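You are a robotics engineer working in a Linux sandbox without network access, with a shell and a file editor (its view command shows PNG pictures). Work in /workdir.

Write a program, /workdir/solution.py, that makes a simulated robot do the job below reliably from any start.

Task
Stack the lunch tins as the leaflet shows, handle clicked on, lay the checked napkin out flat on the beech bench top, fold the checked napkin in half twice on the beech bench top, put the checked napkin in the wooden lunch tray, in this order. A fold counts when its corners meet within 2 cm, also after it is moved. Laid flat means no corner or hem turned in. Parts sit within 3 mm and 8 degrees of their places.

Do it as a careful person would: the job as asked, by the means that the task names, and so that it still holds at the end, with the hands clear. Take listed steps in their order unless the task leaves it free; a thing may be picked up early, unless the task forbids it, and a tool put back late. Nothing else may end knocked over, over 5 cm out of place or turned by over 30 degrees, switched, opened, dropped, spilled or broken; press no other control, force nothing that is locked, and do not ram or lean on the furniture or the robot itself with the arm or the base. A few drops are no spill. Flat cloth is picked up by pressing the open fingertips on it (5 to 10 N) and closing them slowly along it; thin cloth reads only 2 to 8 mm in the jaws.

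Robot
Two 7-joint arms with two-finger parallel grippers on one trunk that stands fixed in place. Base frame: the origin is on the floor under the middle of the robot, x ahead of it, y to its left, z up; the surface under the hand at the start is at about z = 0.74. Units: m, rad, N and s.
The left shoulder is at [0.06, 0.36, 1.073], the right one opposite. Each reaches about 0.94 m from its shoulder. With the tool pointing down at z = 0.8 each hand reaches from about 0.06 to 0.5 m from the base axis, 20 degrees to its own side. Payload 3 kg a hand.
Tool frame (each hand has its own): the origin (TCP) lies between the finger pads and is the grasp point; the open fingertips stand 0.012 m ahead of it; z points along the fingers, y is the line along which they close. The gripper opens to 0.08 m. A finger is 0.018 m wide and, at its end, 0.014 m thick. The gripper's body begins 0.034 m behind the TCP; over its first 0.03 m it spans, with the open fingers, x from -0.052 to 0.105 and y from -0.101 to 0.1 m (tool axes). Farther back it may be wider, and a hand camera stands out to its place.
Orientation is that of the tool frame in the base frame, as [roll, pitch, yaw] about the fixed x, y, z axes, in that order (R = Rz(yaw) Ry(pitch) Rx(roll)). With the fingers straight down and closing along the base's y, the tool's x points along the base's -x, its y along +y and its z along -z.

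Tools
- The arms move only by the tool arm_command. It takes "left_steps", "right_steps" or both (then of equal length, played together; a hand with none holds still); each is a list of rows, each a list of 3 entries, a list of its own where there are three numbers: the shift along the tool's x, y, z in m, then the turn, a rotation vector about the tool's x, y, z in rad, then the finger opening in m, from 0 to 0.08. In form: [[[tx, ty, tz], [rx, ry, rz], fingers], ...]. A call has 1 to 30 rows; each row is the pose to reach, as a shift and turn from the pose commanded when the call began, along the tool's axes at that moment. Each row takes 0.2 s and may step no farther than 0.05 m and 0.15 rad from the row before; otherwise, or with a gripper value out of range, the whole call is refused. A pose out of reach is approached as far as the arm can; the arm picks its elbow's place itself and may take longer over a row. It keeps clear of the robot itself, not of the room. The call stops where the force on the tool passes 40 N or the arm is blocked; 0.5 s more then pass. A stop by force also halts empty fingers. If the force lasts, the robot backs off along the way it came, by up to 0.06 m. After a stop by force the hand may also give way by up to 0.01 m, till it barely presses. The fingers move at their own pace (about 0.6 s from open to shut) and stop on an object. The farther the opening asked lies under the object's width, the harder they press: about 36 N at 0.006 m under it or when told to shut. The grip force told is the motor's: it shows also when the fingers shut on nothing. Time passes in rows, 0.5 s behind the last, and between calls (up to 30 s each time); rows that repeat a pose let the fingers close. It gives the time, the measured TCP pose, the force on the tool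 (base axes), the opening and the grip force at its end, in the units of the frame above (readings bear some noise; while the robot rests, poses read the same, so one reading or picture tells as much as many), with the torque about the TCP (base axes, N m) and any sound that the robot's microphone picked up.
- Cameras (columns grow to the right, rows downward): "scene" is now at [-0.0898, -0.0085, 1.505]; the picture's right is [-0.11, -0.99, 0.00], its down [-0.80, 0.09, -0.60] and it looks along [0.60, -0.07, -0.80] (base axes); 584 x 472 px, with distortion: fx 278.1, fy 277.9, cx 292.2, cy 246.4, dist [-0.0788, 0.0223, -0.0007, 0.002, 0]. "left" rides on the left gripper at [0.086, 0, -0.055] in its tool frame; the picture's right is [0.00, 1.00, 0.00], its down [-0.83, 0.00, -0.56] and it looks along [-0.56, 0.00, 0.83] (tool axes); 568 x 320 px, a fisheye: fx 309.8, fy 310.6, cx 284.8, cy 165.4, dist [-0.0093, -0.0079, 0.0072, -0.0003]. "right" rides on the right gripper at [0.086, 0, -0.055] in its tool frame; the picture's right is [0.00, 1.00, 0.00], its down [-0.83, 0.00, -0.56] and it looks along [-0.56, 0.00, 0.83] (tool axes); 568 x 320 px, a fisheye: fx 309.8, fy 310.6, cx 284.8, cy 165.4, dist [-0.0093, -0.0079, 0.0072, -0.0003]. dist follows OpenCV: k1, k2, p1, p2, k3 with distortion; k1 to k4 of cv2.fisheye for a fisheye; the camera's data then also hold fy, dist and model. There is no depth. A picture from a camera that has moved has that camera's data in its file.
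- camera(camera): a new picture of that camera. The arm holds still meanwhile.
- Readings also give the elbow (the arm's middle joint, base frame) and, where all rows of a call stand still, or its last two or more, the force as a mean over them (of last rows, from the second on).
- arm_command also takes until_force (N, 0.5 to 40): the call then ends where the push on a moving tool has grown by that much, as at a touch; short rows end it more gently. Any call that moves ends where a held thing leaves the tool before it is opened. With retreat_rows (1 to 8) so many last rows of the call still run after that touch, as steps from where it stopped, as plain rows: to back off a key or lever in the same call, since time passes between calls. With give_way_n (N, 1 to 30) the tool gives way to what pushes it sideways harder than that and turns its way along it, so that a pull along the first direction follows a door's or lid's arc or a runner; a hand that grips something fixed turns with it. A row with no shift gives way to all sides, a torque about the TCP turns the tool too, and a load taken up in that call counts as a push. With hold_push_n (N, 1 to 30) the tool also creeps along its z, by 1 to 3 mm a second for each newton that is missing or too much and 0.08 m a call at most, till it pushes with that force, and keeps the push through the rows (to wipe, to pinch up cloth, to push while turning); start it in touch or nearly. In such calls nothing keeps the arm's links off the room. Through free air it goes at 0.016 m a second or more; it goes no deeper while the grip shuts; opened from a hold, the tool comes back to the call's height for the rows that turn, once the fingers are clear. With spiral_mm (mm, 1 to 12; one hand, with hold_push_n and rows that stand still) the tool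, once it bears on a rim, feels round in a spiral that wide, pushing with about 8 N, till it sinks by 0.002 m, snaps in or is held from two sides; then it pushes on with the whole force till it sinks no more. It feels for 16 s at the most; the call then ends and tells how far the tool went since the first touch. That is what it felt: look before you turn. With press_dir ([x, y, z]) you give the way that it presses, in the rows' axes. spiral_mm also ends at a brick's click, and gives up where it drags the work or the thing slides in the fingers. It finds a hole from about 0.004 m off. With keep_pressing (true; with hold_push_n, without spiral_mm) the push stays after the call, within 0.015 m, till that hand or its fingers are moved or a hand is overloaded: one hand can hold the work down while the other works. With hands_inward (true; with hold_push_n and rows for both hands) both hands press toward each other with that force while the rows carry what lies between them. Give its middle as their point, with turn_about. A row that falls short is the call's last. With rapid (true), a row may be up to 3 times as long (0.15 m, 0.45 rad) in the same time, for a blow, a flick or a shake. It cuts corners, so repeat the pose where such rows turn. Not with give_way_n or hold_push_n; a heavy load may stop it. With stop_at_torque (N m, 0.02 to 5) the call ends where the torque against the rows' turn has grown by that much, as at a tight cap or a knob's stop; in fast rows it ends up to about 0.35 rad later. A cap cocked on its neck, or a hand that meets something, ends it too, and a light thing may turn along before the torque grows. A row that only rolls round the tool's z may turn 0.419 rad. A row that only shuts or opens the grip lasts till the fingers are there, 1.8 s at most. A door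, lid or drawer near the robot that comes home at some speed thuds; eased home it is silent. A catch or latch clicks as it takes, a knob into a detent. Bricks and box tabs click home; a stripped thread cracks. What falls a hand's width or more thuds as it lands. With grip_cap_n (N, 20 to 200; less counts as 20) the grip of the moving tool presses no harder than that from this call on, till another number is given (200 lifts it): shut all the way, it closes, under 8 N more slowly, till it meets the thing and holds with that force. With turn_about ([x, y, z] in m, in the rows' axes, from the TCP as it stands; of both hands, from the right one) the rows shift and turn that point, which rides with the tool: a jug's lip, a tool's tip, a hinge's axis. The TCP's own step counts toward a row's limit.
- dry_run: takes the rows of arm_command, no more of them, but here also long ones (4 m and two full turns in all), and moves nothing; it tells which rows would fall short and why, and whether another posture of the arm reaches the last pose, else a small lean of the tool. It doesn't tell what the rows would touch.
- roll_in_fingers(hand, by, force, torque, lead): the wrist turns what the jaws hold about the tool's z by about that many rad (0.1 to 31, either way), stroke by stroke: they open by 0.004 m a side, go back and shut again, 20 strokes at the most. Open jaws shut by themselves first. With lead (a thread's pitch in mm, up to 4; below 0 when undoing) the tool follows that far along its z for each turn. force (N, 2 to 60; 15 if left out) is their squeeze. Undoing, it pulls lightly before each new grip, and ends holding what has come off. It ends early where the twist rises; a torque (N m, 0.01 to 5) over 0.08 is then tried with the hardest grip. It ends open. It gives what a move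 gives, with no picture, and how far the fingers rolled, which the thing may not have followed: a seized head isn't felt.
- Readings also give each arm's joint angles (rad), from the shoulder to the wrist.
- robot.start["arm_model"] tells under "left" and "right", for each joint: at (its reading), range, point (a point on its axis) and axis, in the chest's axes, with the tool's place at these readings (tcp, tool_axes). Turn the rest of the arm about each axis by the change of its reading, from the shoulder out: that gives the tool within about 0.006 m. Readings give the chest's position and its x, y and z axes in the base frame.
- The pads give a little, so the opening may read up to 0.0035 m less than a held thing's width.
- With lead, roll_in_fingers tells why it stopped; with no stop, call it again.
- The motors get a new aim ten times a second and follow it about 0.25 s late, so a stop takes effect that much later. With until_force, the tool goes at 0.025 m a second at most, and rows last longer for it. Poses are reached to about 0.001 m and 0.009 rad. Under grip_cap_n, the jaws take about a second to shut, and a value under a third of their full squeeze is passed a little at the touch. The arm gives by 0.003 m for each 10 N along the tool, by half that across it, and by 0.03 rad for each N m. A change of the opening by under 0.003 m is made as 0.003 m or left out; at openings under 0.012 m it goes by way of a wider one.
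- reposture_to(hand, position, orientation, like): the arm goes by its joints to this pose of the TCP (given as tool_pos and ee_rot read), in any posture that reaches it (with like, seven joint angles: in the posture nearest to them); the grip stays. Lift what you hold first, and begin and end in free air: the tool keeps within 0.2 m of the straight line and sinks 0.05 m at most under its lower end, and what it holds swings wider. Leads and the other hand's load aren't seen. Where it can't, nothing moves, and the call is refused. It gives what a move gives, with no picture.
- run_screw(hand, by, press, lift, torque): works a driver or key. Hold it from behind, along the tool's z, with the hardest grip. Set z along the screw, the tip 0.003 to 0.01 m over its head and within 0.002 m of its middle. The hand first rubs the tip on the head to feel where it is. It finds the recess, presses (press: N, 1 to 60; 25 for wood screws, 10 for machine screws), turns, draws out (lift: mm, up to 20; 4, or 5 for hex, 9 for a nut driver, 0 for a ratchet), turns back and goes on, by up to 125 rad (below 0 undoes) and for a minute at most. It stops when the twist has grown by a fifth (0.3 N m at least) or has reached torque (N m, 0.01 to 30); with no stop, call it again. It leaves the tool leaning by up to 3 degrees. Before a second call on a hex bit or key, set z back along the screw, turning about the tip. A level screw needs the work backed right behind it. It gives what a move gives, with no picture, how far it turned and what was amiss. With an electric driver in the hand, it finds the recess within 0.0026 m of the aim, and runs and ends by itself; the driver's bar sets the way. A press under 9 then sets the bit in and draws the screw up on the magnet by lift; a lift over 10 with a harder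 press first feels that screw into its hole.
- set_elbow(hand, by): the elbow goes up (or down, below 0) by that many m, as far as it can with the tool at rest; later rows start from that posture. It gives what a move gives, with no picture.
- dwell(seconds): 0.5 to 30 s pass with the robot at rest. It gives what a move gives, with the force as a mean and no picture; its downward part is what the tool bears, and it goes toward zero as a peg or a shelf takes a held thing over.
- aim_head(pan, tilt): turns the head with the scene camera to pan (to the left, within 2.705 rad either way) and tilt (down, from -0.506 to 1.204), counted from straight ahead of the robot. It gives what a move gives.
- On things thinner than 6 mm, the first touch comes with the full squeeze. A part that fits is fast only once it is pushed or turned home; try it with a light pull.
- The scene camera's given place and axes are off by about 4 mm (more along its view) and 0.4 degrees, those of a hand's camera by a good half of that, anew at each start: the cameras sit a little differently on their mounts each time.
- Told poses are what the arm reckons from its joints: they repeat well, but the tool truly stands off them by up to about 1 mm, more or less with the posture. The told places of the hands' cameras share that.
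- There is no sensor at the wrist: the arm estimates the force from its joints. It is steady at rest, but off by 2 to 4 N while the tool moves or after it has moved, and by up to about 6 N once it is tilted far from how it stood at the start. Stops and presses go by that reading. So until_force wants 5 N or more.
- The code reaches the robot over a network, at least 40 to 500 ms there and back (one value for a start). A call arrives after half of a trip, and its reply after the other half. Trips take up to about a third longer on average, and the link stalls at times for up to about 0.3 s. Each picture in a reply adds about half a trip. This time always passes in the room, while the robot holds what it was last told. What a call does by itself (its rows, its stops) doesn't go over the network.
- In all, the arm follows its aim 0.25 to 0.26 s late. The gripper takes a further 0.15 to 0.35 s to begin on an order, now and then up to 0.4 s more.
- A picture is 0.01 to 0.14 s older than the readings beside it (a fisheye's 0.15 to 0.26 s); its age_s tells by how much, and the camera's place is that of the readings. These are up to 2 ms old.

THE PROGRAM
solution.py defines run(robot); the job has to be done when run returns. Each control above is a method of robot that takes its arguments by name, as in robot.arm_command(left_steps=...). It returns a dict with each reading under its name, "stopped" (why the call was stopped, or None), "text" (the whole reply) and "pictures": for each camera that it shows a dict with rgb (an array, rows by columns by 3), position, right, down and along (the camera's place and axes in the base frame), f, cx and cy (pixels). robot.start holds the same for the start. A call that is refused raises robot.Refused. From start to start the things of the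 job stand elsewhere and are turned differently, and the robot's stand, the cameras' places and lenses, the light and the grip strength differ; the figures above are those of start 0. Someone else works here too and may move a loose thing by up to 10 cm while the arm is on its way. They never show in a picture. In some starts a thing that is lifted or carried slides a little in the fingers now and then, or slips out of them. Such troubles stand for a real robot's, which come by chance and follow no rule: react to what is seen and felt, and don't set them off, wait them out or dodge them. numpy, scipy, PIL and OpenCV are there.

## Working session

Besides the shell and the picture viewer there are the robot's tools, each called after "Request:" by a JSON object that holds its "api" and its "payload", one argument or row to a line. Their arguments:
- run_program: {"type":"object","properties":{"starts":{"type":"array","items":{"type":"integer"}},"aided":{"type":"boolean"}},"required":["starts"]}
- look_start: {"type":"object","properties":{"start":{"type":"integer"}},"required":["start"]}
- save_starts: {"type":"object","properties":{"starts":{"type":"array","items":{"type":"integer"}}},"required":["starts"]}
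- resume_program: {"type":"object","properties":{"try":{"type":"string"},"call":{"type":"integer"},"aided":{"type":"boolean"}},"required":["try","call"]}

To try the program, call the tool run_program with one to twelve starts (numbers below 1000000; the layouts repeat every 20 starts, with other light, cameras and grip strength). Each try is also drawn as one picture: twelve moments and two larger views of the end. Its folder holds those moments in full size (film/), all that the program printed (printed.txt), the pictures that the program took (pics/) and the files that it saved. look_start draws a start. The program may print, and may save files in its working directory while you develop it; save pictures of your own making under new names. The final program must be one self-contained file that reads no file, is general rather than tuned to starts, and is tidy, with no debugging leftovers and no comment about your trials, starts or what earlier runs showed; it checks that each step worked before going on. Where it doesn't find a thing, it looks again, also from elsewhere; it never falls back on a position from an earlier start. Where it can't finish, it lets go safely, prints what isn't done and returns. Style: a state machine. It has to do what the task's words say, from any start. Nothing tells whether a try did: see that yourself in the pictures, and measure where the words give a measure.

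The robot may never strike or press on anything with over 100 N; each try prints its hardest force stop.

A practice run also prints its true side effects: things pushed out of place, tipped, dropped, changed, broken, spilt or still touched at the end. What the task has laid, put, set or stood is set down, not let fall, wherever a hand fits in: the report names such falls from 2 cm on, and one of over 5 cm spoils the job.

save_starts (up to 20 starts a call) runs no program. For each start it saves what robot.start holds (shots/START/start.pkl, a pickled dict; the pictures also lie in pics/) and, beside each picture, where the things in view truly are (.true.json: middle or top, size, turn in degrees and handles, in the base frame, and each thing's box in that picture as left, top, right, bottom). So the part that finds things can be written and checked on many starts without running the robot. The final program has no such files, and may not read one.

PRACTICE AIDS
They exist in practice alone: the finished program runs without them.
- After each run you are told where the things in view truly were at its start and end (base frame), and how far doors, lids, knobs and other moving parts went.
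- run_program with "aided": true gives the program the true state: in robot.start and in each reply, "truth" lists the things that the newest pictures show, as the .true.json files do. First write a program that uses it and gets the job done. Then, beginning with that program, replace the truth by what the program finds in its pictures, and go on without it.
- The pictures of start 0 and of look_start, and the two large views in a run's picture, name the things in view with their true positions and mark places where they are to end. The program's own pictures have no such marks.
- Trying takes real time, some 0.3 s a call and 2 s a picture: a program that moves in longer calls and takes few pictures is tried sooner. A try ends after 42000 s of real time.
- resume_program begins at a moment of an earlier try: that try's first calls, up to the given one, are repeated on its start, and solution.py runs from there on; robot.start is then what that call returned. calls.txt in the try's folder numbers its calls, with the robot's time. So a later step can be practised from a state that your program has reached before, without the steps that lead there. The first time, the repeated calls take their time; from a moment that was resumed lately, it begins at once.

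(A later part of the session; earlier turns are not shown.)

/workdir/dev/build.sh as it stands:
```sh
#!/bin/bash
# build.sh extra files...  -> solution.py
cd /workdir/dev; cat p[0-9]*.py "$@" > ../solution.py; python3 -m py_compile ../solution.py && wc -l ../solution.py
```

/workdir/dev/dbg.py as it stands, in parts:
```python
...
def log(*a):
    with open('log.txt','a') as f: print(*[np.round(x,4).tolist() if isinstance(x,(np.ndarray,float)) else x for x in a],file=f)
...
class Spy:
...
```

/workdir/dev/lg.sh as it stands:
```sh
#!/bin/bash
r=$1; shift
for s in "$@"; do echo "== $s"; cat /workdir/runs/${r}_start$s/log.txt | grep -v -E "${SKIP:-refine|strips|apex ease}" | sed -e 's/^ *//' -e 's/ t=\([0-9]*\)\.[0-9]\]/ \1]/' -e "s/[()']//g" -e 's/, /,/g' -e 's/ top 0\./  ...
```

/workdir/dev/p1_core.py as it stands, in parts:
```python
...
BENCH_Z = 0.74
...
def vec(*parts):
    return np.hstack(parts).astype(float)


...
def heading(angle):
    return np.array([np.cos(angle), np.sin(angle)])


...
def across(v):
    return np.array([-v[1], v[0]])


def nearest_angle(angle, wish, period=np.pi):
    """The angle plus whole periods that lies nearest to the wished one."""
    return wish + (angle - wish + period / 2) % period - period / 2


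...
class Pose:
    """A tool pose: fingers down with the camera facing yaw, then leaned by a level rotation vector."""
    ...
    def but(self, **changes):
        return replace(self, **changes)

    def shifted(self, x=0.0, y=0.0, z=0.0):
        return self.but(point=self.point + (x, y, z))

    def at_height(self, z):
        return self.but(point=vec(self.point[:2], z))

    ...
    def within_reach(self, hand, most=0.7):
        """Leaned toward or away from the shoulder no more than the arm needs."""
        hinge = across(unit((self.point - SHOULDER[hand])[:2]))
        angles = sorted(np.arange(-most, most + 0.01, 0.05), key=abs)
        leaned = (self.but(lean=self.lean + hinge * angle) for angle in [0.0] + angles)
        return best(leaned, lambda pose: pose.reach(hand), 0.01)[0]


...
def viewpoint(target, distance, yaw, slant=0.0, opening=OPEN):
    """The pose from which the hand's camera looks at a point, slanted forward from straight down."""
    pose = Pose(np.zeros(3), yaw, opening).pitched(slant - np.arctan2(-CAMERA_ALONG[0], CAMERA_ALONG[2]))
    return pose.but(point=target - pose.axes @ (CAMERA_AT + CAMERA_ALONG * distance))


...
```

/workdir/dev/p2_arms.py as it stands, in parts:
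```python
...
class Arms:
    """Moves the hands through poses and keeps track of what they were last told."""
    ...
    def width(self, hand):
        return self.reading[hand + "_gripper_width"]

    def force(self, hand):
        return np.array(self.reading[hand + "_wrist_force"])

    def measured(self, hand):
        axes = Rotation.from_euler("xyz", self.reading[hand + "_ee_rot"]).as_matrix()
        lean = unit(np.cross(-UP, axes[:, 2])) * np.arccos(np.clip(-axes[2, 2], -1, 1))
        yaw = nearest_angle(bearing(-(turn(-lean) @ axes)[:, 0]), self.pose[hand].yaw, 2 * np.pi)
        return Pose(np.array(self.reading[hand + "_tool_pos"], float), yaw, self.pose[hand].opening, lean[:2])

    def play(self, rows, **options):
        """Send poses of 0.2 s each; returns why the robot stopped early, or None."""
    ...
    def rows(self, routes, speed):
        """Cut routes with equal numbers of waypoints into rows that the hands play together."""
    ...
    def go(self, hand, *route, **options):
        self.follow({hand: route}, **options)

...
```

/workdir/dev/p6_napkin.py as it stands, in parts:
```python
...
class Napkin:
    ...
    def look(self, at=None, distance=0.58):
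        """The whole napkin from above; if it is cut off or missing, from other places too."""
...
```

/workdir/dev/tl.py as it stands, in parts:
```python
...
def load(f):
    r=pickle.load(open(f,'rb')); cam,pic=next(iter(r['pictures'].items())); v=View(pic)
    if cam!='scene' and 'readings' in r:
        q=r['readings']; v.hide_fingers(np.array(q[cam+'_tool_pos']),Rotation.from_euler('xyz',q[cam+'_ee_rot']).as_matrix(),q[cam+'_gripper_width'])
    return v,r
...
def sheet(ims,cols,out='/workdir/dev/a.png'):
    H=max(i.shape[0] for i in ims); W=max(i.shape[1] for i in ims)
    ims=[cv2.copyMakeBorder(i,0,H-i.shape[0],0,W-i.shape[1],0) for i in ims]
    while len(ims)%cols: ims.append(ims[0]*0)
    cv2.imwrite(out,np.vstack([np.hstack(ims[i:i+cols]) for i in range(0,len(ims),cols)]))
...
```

View /workdir/dev/a.png

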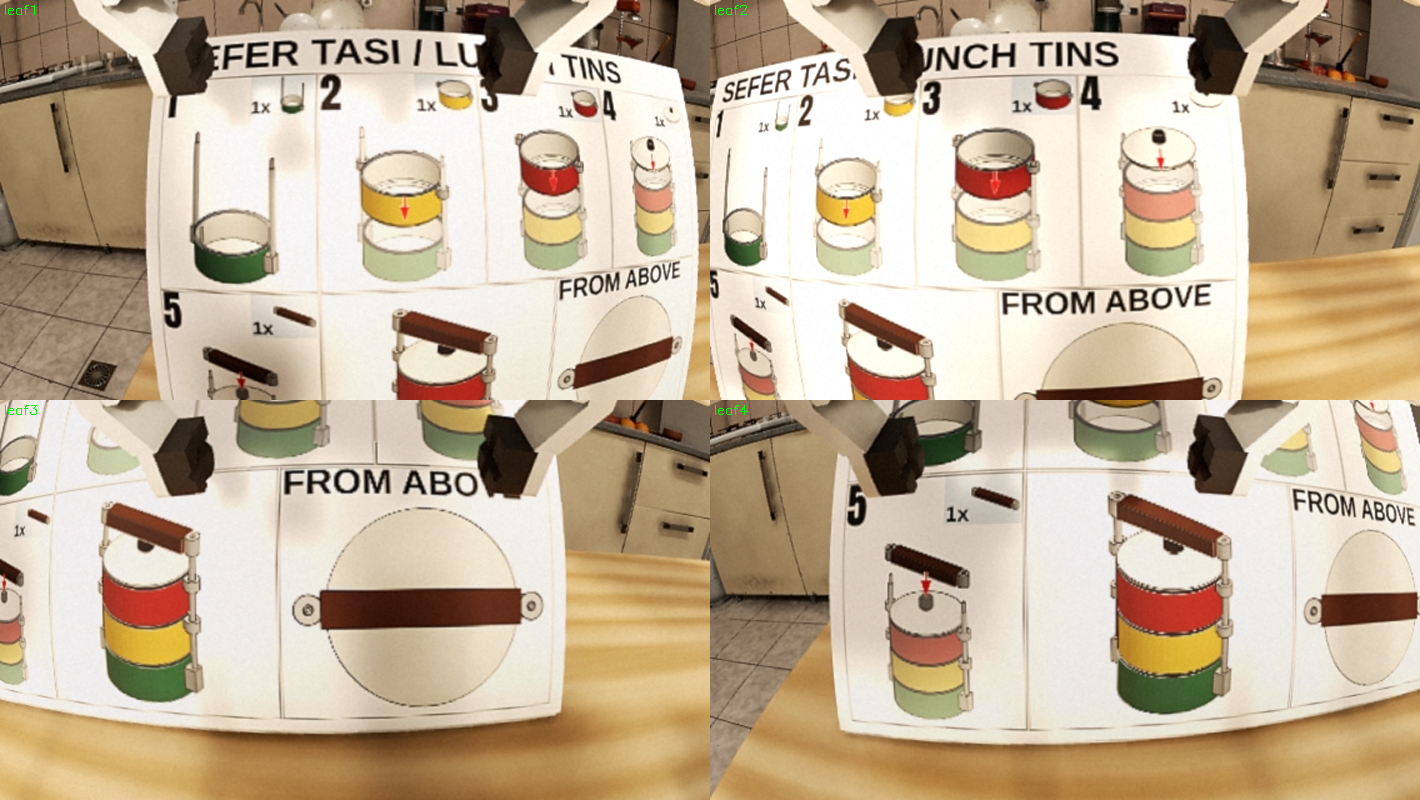

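```bash
cd /workdir
cat > dev/x_t1.py <<'E'
def run(robot):
    robot=Spy(robot); a=Arms(robot); T=robot.truth
    g=lambda k:next(t for n,t in T.items() if k in n)
    def where(k):
        t=g(k); return np.array(t['centre']),nearest_angle(np.radians(t['yaw']),-np.pi/2)
    def st(tag): log(tag,'t=%.0f'%a.reading['t'],a.measured('left').point,'F',np.round(a.force('left'),1),'M',np.round(a.reading['left_moment'],2),'w',a.width('left'),[l[:80] for l in a.reading['text'].split('\n') if 'sound' in l or 'click' in l])
    def tr(k): t=g(k); log('     ',k,t['centre'],t['yaw'],t['tilt'],t['foot_top_z'])
    def over(k,z,back):
        c,y=where(k); a.go('left',Pose(vec(c[:2]-heading(y)*back,z),y),leeway=0.1); a.look('left')
    def survey():
        a.go('left',viewpoint(vec(0.53,0.25,BENCH_Z),0.56,0,0.12)); a.look('left')
    survey()
    def side(tag):
        a.look('right')
    c,y=where('green')
    a.go('right',viewpoint(vec(c[:2],0.87),0.27,np.radians(75),1.1).within_reach('right'),leeway=0.1)
    def carrier():
        over('green',0.99,0.03); over('green',0.94,0.0)
    carrier()
    def tin(k,seat):
        a.go('left',a.pose['left'].at_height(0.98))
        over(k,0.98,0.02); over(k,0.89,0.0); log('joints',a.reading['left_joint angles'])
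        c,y=where(k); grip=Pose(vec(c[:2]+across(heading(y))*0.0465,0.79),y,0.025)
        a.go('left',grip.shifted(z=0.05),grip,ease=2,leeway=0.1); log('joints',a.reading['left_joint angles']); st('at')
        a.play({'left':[grip.but(opening=0.0)]},grip_cap_n=60); st('shut'); a.look('left'); tr(k)
        a.go('left',grip.but(opening=0.0).at_height(0.97)); st('lifted'); a.look('left'); tr(k)
        c,y=where('green'); goal=Pose(vec(c[:2]+across(heading(y))*0.0465,0.925),y,0.0)
        a.go('left',goal.at_height(0.97).shifted(*-across(heading(y))*0.09),leeway=0.1); a.look('left')
        a.go('left',goal.at_height(0.97),goal,ease=2); st('hover'); a.look('left'); tr(k); tr('green'); side(k)
        for z in (0.905,0.89,0.875,seat+0.01,seat-0.01):
            if z>a.pose['left'].point[2]: continue
            s=a.play(a.rows({'left':[goal.at_height(z)]},0.05),until_force=8); st('down')
            if s:
                a.look('left'); tr(k); tr('green'); side(k)
                if a.pose['left'].point[2]<seat+0.008: break
                a.play({'left':[a.pose['left']]*3},hold_push_n=8,spiral_mm=3); st('spiral'); log(a.reading['text'].split('\n')[0][:300])
                goal=a.pose['left']
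        a.look('left'); tr(k); tr('green'); side(k)
        p=a.pose['left'].but(opening=0.02); a.play({'left':[p]*3}); a.go('left',p.at_height(0.97)); a.look('left'); tr(k); tr('green')
    tin('yellow',0.825); tin('red en',0.865)
    def lid():
        over('lid',0.98,0.02); over('lid',0.89,0.0)
        c,y=where('lid'); grip=Pose(vec(c[:2],0.781),y,0.04)
        a.go('left',grip.shifted(z=0.05),grip,ease=2); a.play({'left':[grip.but(opening=0.0)]}); st('shut')
        a.go('left',grip.but(opening=0.0).at_height(0.96)); a.look('left'); tr('lid')
        c,y=where('green'); goal=Pose(vec(c[:2],0.92),y,0.0)
        a.go('left',goal.at_height(0.96),goal); a.look('left'); side('lid')
        a.play(a.rows({'left':[goal.at_height(0.88)]},0.05),until_force=6); st('down')
        p=a.pose['left'].but(opening=0.035); a.play({'left':[p]*3}); a.go('left',p.at_height(0.97)); a.look('left'); tr('lid'); tr('green')
    lid()
    def handle():
        over('handle',0.97,0.02); over('handle',0.86,0.0)
        c,y=where('handle'); grip=Pose(vec(c[:2],c[2]+0.007),y,0.045)
        a.go('left',grip.shifted(z=0.05),grip.shifted(z=0.01),grip,ease=2); a.play({'left':[grip.but(opening=0.0)]}); st('shut')
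        a.go('left',grip.but(opening=0.0).at_height(0.97)); a.look('left'); tr('handle')
        c,y=where('green'); goal=Pose(vec(c[:2],0.93),y,0.0)
        a.go('left',goal.at_height(0.97).shifted(x=0.05)); a.look('left')
        a.go('left',goal.at_height(0.97),goal,ease=2); a.look('left'); side('handle'); tr('handle'); tr('green')
        for f in (6,15,28):
            a.play(a.rows({'left':[goal.at_height(0.9)]},0.03),until_force=f if f==6 else f/2); st('down'); a.look('left'); tr('handle'); tr('green')
        log(a.reading['text'])
        side('handle')
        p=a.pose['left'].but(opening=0.04); a.play({'left':[p]*3}); a.go('left',p.at_height(0.99)); a.look('left'); tr('handle'); tr('green'); side('end')
    handle()
E
dev/build.sh dbg.py x_t1.py
```

```text
1100 ../solution.py
```

Request:
{"api": "run_program", "payload": {
  "starts": [1,9,10],
  "aided": true
}}

```text
start 1: the program crashed; ended at 64 s after 66 calls; force stops 1, the hardest at 89 N; side effects: lunch tin red is still touched; picture: runs/024_start1/film.png
truly, at the start (base frame, m): green lunch carrier middle [0.41, 0.26, 0.831], turned -91.0 degrees; yellow enamel tin middle [0.387, 0.424, 0.774], turned -91.0 degrees; red enamel tin middle [0.517, 0.422, 0.774], turned -91.0 degrees; white enamel lid middle [0.54, 0.258, 0.767], turned -91.0 degrees; wooden carrier handle middle [0.614, 0.414, 0.76], turned -91.0 degrees; checked napkin middle [0.54, -0.031, 0.77], its own corners [[0.574, -0.049, 0.741], [0.527, -0.156, 0.741], [0.601, -0.035, 0.786], [0.466, 0.106, 0.768]], 20% lying open; beech bench top top [0.68, -0.03, 0.74], turned -90.0 degrees; lunch tray top [0.461, -0.307, 0.745], turned -91.0 degrees; wooden lunch tray middle [0.461, -0.307, 0.755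], turned -91.0 degrees; brown prep board middle [0.481, 0.341, 0.746], turned -91.0 degrees; oblong dish middle [0.71, -0.46, 0.75], turned -90.0 degrees
truly, at the end (base frame, m): green lunch carrier middle [0.41, 0.26, 0.831], turned -91.0 degrees; yellow enamel tin middle [0.41, 0.261, 0.809], turned -91.0 degrees; red enamel tin middle [0.41, 0.26, 0.849], turned -91.0 degrees; white enamel lid middle [0.54, 0.258, 0.767], turned -91.0 degrees; wooden carrier handle middle [0.614, 0.414, 0.76], turned -91.0 degrees; checked napkin middle [0.54, -0.031, 0.77], its own corners [[0.574, -0.049, 0.741], [0.527, -0.156, 0.741], [0.601, -0.035, 0.786], [0.466, 0.106, 0.768]], 20% lying open; beech bench top top [0.68, -0.03, 0.74], turned -90.0 degrees; lunch tray top [0.461, -0.307, 0.745], turned -91.0 degrees; brown prep board middle [0.481, 0.341, 0.746], turned -91.0 degrees; lunch tins leaflet middle [0.884, 0.343, 0.873], turned -85.0 degrees
Traceback (most recent call last):
  File "solution.py", line 1086, in run
    lid()
    ~~~^^
  File "solution.py", line 1080, in lid
    a.go('left',grip.shifted(z=0.05),grip,ease=2); a.play({'left':[grip.but(opening=0.0)]}); st('shut')
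    ~~~~^^^^^^^^^^^^^^^^^^^^^^^^^^^^^^^^^^^^^^^^^
  File "solution.py", line 311, in go
    self.follow({hand: route}, **options)
    ~~~~~~~~~~~^^^^^^^^^^^^^^^^^^^^^^^^^^
  File "solution.py", line 302, in follow
    raise Trouble(stopped)
<run_path>.Trouble: stopped in row 4 (left hand): the force on the tool passed its limit at 89 N (the readings are from after the stop); the commanded pose is now the measured one

start 9: the program crashed; ended at 66 s after 66 calls; force stops 1, the hardest at 69 N; side effects: lunch tin red is still touched; picture: runs/024_start9/film.png
truly, at the start (base frame, m): green lunch carrier middle [0.504, 0.162, 0.831], turned -74.0 degrees; yellow enamel tin middle [0.435, 0.313, 0.774], turned -74.0 degrees; red enamel tin middle [0.559, 0.349, 0.774], turned -74.0 degrees; white enamel lid middle [0.629, 0.199, 0.767], turned -74.0 degrees; wooden carrier handle middle [0.654, 0.37, 0.76], turned -74.0 degrees; checked napkin middle [0.59, -0.131, 0.77], its own corners [[0.624, -0.149, 0.741], [0.577, -0.256, 0.741], [0.651, -0.135, 0.786], [0.516, 0.006, 0.768]], 20% lying open; beech bench top top [0.73, -0.13, 0.74], turned -90.0 degrees; lunch tray top [0.511, -0.401, 0.745], turned -96.0 degrees; brown prep board middle [0.549, 0.261, 0.746], turned -74.0 degrees; wooden lunch tray middle [0.511, -0.401, 0.755], turned -96.0 degrees; lunch tins leaflet middle [0.944, 0.223, 0.873], turned -77.0 degrees; oblong dish middle [0.76, -0.56, 0.75], turned -90.0 degrees; olive soap middle [0.84, -0.56, 0.754], turned -90.0 degrees
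truly, at the end (base frame, m): green lunch carrier middle [0.505, 0.163, 0.831], turned -75.0 degrees; yellow enamel tin middle [0.504, 0.164, 0.809], turned -75.0 degrees; red enamel tin middle [0.505, 0.164, 0.849], turned -75.0 degrees; white enamel lid middle [0.629, 0.199, 0.767], turned -74.0 degrees; wooden carrier handle middle [0.654, 0.37, 0.76], turned -74.0 degrees; checked napkin middle [0.59, -0.131, 0.77], its own corners [[0.624, -0.149, 0.741], [0.577, -0.256, 0.741], [0.651, -0.135, 0.786], [0.516, 0.006, 0.768]], 20% lying open; beech bench top top [0.73, -0.13, 0.74], turned -90.0 degrees; lunch tray top [0.511, -0.401, 0.745], turned -96.0 degrees; brown prep board middle [0.549, 0.261, 0.746], turned -74.0 degrees; lunch tins leaflet middle [0.944, 0.223, 0.873], turned -77.0 degrees
Traceback (most recent call last):
  File "solution.py", line 1086, in run
    lid()
    ~~~^^
  File "solution.py", line 1080, in lid
    a.go('left',grip.shifted(z=0.05),grip,ease=2); a.play({'left':[grip.but(opening=0.0)]}); st('shut')
    ~~~~^^^^^^^^^^^^^^^^^^^^^^^^^^^^^^^^^^^^^^^^^
  File "solution.py", line 311, in go
    self.follow({hand: route}, **options)
    ~~~~~~~~~~~^^^^^^^^^^^^^^^^^^^^^^^^^^
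  File "solution.py", line 302, in follow
    raise Trouble(stopped)
<run_path>.Trouble: stopped in row 4 (left hand): the force on the tool passed its limit at 69 N (the readings are from after the stop); the commanded pose is now the measured one

start 10: the program crashed; ended at 15 s after 13 calls; force stops 0; side effects: none; picture: runs/024_start10/film.png
truly, at the start (base frame, m): green lunch carrier middle [0.339, 0.278, 0.831], turned -87.0 degrees; yellow enamel tin middle [0.305, 0.441, 0.774], turned -87.0 degrees; red enamel tin middle [0.435, 0.448, 0.774], turned -87.0 degrees; white enamel lid middle [0.468, 0.285, 0.767], turned -87.0 degrees; wooden carrier handle middle [0.554, 0.426, 0.76], turned -92.0 degrees; checked napkin middle [0.44, -0.031, 0.77], its own corners [[0.474, -0.049, 0.741], [0.427, -0.156, 0.741], [0.501, -0.035, 0.786], [0.366, 0.106, 0.768]], 20% lying open; beech bench top top [0.58, -0.03, 0.74], turned -90.0 degrees; lunch tray top [0.359, -0.342, 0.745], turned -98.0 degrees; brown prep board middle [0.404, 0.364, 0.746], turned -87.0 degrees; lunch tins leaflet middle [0.776, 0.318, 0.873], turned -79.0 degrees; wooden lunch tray middle [0.359, -0.342, 0.755], turned -98.0 degrees; oblong dish middle [0.61, -0.46, 0.75], turned -90.0 degrees; olive soap middle [0.69, -0.46, 0.754], turned -90.0 degrees
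truly, at the end (base frame, m): green lunch carrier middle [0.339, 0.278, 0.831], turned -87.0 degrees; yellow enamel tin middle [0.305, 0.441, 0.774], turned -87.0 degrees; red enamel tin middle [0.435, 0.448, 0.774], turned -87.0 degrees; white enamel lid middle [0.468, 0.285, 0.767], turned -87.0 degrees; wooden carrier handle middle [0.554, 0.426, 0.76], turned -92.0 degrees; checked napkin middle [0.44, -0.031, 0.77], its own corners [[0.474, -0.049, 0.741], [0.427, -0.156, 0.741], [0.501, -0.035, 0.786], [0.366, 0.106, 0.768]], 20% lying open; beech bench top top [0.58, -0.03, 0.74], turned -90.0 degrees; lunch tray top [0.359, -0.342, 0.745], turned -98.0 degrees; brown prep board middle [0.404, 0.364, 0.746], turned -87.0 degrees
Traceback (most recent call last):
  File "solution.py", line 1076, in run
    tin('yellow',0.825); tin('red en',0.865)
    ~~~^^^^^^^^^^^^^^^^
  File "solution.py", line 1060, in tin
    a.go('left',grip.shifted(z=0.05),grip,ease=2,leeway=0.1); log('joints',a.reading['left_joint angles']); st('at')
    ~~~~^^^^^^^^^^^^^^^^^^^^^^^^^^^^^^^^^^^^^^^^^^^^^^^^^^^^
  File "solution.py", line 311, in go
    self.follow({hand: route}, **options)
    ~~~~~~~~~~~^^^^^^^^^^^^^^^^^^^^^^^^^^
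  File "solution.py", line 308, in follow
    raise Trouble(f"the {hand} hand fell short")
<run_path>.Trouble: the left hand fell short
```

```bash
cd /workdir; W=220 dev/lg.sh 024 1 9 10; tail -3 runs/024_start10/calls.txt | cut -c1-400
```

```text
== 1
joints [0.087,-0.283,-0.33,2.929,-0.197,0.489,-1.646]
joints [0.119,0.229,-0.218,2.758,0.295,0.171,-1.976]
at t=15 [0.4329,0.4236,0.7901] F [-1.2,-1.7,0.4] M [0.18,-0.12,0.02] w 0.0254 []
shut t=16 [0.4328,0.4233,0.79] F [-1.5,-2.3,0.2] M [0.17,0.01,0.07] w 0.0036 []
yellow [0.387,0.424,0.775] -91.0 0 [0.752,0.797]
lifted t=18 [0.4342,0.4224,0.9697] F [-0.4,-2.4,-0.3] M [0.26,0.03,0.01] w 0.0036 []
yellow [0.388,0.424,0.954] -91.0 1 [0.931,0.977]
hover t=22 [0.4568,0.2591,0.925] F [-1.9,-1.8,-0.6] M [0.33,-0.22,0.1] w 0.0036 []
yellow [0.411,0.26,0.909] -91.0 1 [0.886,0.932]
green [0.41,0.26,0.831] -91.0 0 [0.752,0.909]
down t=23 [0.4571,0.2592,0.9046] F [-0.7,-2.1,-0.1] M [0.3,0.01,-0.01] w 0.0036 []
down t=25 [0.4561,0.2595,0.8904] F [-1.0,-2.1,-2.7] M [0.24,-0.13,0.05] w 0.0036 []
down t=27 [0.4562,0.2593,0.875] F [-0.6,-0.5,-0.9] M [0.1,-0.05,0.1] w 0.0036 []
down t=29 [0.4568,0.2593,0.8353] F [-0.8,-1.2,-2.4] M [0.23,-0.13,0.03] w 0.0036 []
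[27 30] stopped in row 2 left hand: the force on the tool changed by as much as was asked; the c
down t=31 [0.4572,0.2595,0.8251] F [-2.0,-1.3,1.5] M [0.21,-0.06,0.03] w 0.0036 []
yellow [0.411,0.261,0.81] -91.0 0 [0.787,0.832]
green [0.41,0.26,0.831] -91.0 0 [0.752,0.909]
yellow [0.411,0.261,0.81] -91.0 0 [0.787,0.832]
green [0.41,0.26,0.831] -91.0 0 [0.752,0.909]
yellow [0.411,0.261,0.809] -91.0 0 [0.787,0.832]
green [0.41,0.26,0.831] -91.0 0 [0.752,0.909]
joints [-0.206,0.063,0.07,2.534,-0.007,0.541,-1.714]
joints [-0.185,0.422,0.054,2.36,-0.061,0.356,-1.663]
at t=42 [0.5624,0.4214,0.7907] F [-0.6,-1.9,0.1] M [0.22,0.01,0.01] w 0.0252 []
shut t=43 [0.562,0.4213,0.7909] F [-1.2,-3.0,1.0] M [0.33,0.15,0.03] w 0.0036 []
red en [0.516,0.422,0.775] -91.0 0 [0.752,0.797]
lifted t=45 [0.5606,0.421,0.9695] F [0.4,-3.4,-1.2] M [0.42,0.06,0.05] w 0.0036 []
red en [0.515,0.422,0.953] -91.0 1 [0.93,0.976]
hover t=49 [0.4548,0.2586,0.9246] F [-1.6,-1.8,0.5] M [0.25,-0.13,0.09] w 0.0036 []
red en [0.409,0.259,0.908] -91.0 1 [0.884,0.931]
green [0.41,0.26,0.831] -91.0 0 [0.752,0.909]
down t=51 [0.4553,0.2586,0.9048] F [-1.3,-3.7,-1.0] M [0.46,-0.03,0.14] w 0.0036 []
down t=52 [0.4558,0.2587,0.8894] F [-1.4,-1.7,-2.3] M [0.26,-0.02,0.15] w 0.0036 []
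down t=53 [0.4554,0.259,0.8748] F [0.0,-2.0,-1.5] M [0.29,-0.01,0.09] w 0.0036 []
down t=54 [0.4554,0.2589,0.8749] F [0.0,-1.9,-1.6] M [0.28,0.01,0.07] w 0.0036 []
[54 55] stopped in row 2 left hand: the force on the tool changed by as much as was asked; the c
down t=55 [0.456,0.259,0.8656] F [0.1,-0.5,0.3] M [0.18,0.18,0.04] w 0.0036 []
red en [0.41,0.259,0.85] -91.0 0 [0.827,0.872]
green [0.41,0.26,0.831] -91.0 0 [0.752,0.909]
red en [0.41,0.259,0.85] -91.0 0 [0.827,0.872]
green [0.41,0.26,0.831] -91.0 0 [0.752,0.909]
red en [0.41,0.259,0.849] -91.0 0 [0.827,0.872]
green [0.41,0.26,0.831] -91.0 0 [0.752,0.909]
[66 63] stopped in row 4 left hand: the force on the tool passed its limit at 89 N the readings
== 9
joints [0.154,-0.145,-0.028,2.796,-0.01,0.489,-1.159]
joints [0.119,0.286,-0.031,2.632,0.04,0.227,-1.237]
at t=15 [0.4795,0.3265,0.7892] F [1.9,0.0,-0.2] M [0.03,0.16,0.06] w 0.0252 []
shut t=17 [0.4793,0.326,0.7894] F [0.2,-0.1,-1.3] M [0.03,0.1,0.05] w 0.0037 []
yellow [0.435,0.313,0.775] -74.0 0 [0.752,0.797]
lifted t=18 [0.4791,0.3258,0.9704] F [1.0,-1.0,-2.0] M [0.07,0.16,-0.13] w 0.0037 []
yellow [0.435,0.313,0.955] -74.0 0 [0.932,0.978]
hover t=23 [0.5488,0.1749,0.924] F [1.7,0.0,-4.7] M [0.08,0.06,0.04] w 0.0037 []
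yellow [0.505,0.163,0.908] -74.0 0 [0.886,0.931]
green [0.504,0.162,0.831] -74.0 0 [0.752,0.909]
down t=25 [0.5487,0.175,0.9045] F [-0.7,-0.2,-2.6] M [0.06,-0.11,0.22] w 0.0037 []
down t=26 [0.5492,0.1749,0.8894] F [-0.1,-0.3,-3.9] M [0.09,-0.03,0.11] w 0.0037 []
down t=28 [0.5488,0.1751,0.8746] F [1.9,-1.0,-1.6] M [0.23,0.19,0.1] w 0.0037 []
down t=30 [0.5487,0.1752,0.8342] F [0.9,-0.3,-2.4] M [0.11,-0.06,0.09] w 0.0037 []
[27 31] stopped in row 2 left hand: the force on the tool changed by as much as was asked; the c
down t=32 [0.5495,0.175,0.8244] F [-0.5,-0.1,-1.3] M [0.14,0.03,0.0] w 0.0037 []
yellow [0.506,0.163,0.809] -74.0 0 [0.787,0.832]
green [0.505,0.163,0.831] -74.0 0 [0.752,0.909]
yellow [0.506,0.163,0.809] -74.0 0 [0.787,0.832]
green [0.505,0.163,0.831] -74.0 0 [0.752,0.909]
yellow [0.504,0.163,0.809] -74.0 0 [0.787,0.832]
green [0.505,0.163,0.831] -74.0 0 [0.752,0.909]
joints [0.047,0.152,-0.023,2.407,0.0,0.576,-1.267]
joints [0.016,0.485,-0.017,2.231,0.012,0.417,-1.304]
at t=43 [0.6033,0.3619,0.7919] F [0.6,0.1,-1.9] M [-0.01,0.12,0.03] w 0.0252 []
shut t=45 [0.6033,0.3618,0.792] F [0.8,-0.4,-1.6] M [-0.02,0.19,0.08] w 0.0036 []
red en [0.559,0.35,0.775] -74.0 0 [0.752,0.797]
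lifted t=46 [0.6025,0.3618,0.971] F [1.1,1.3,-2.9] M [-0.01,0.05,-0.01] w 0.0036 []
red en [0.558,0.35,0.953] -75.0 1 [0.93,0.977]
hover t=50 [0.548,0.1761,0.9257] F [1.9,0.2,-0.5] M [-0.05,0.14,0.09] w 0.0036 []
red en [0.504,0.164,0.908] -75.0 1 [0.884,0.931]
green [0.505,0.163,0.831] -74.0 0 [0.752,0.909]
down t=52 [0.5484,0.1759,0.9057] F [1.0,0.7,-2.9] M [-0.09,0.02,-0.03] w 0.0036 []
down t=54 [0.548,0.1757,0.8909] F [2.0,1.2,-0.2] M [0.08,0.17,0.15] w 0.0036 []
down t=55 [0.5483,0.1757,0.8755] F [0.3,2.2,-1.8] M [-0.18,-0.08,0.04] w 0.0036 []
down t=56 [0.5484,0.1758,0.8755] F [0.4,2.1,-1.6] M [-0.19,-0.08,0.05] w 0.0036 []
[54 57] stopped in row 2 left hand: the force on the tool changed by as much as was asked; the c
down t=57 [0.5482,0.1759,0.8669] F [1.5,0.2,-1.0] M [0.01,0.21,0.2] w 0.0036 []
red en [0.504,0.164,0.849] -75.0 0 [0.827,0.872]
green [0.504,0.163,0.831] -74.0 0 [0.752,0.909]
red en [0.504,0.164,0.85] -75.0 0 [0.827,0.872]
green [0.504,0.163,0.831] -74.0 0 [0.752,0.909]
red en [0.504,0.164,0.849] -75.0 0 [0.827,0.872]
green [0.504,0.163,0.831] -74.0 0 [0.752,0.909]
[66 66] stopped in row 4 left hand: the force on the tool passed its limit at 69 N the readings
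== 10
joints [0.475,-1.182,-1.093,3.033,-1.059,1.232,-1.145]
11 12.9 s arm_command
12 12.9 s camera
13 14.5 s arm_command
```

View /workdir/runs/024_start1/film.png

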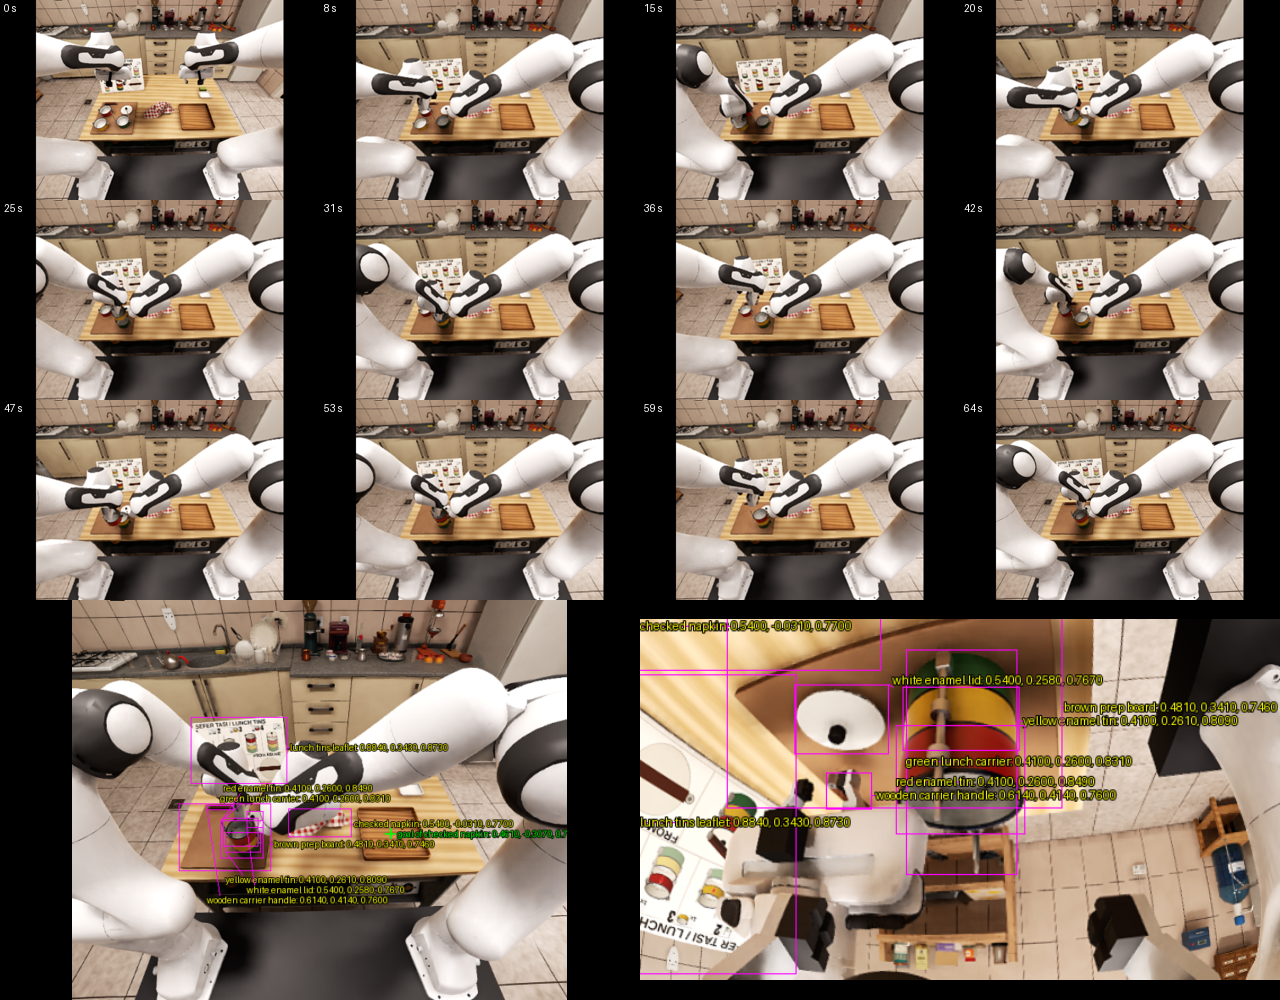

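```bash
cd /workdir; ls runs/024_start9/pics/*.png | xargs -n1 basename | tr '\n' ' '; ls runs/024_start9/*.pkl | xargs -n1 basename | tr '\n' ' '; cat > dev/t_raw.py <<'E'
from tl import *
# usage: t_raw.py cols scale files(pkl)
ims=[]
for f in sys.argv[3:]:
    v,r=load(f); im=v.rgb[::-1,::-1,::-1] if v.fisheye else v.rgb[...,::-1]
    im=cv2.resize(im,None,fx=float(sys.argv[2]),fy=float(sys.argv[2]),interpolation=cv2.INTER_CUBIC); cv2.putText(im,f.split('start')[-1][:-4],(3,14),0,.5,(0,255,0)); ims.append(im)
sheet(ims,int(sys.argv[1]))
E
cd dev; python3 t_raw.py 2 1.2 ../runs/024_start9/{005,007,012,015,017,019,021,022}_*.pkl
```

```text
000_left.png 000_right.png 000_scene.png 002_left.png 006_left.png 008_left.png 012_left.png 014_left.png 018_left.png 020_left.png 022_left.png 025_left.png 026_right.png 033_left.png 034_right.png 035_left.png 036_right.png 040_left.png 043_left.png 046_left.png 049_left.png 052_left.png 054_left.png 056_left.png 057_right.png 064_left.png 066_right.png 067_left.png 068_right.png 071_left.png 074_left.png 076_left.png 002_survey.pkl 005_over.pkl 007_over.pkl 010_over.pkl 012_over.pkl 015_tin.pkl 017_tin.pkl 019_tin.pkl 021_tin.pkl 022_side.pkl 028_tin.pkl 029_side.pkl 030_tin.pkl 031_side.pkl 034_tin.pkl 037_over.pkl 039_over.pkl 042_tin.pkl 044_tin.pkl 046_tin.pkl 048_tin.pkl 049_side.pkl 055_tin.pkl 056_side.pkl 057_tin.pkl 058_side.pkl 061_tin.pkl 063_over.pkl 065_over.pkl 
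```

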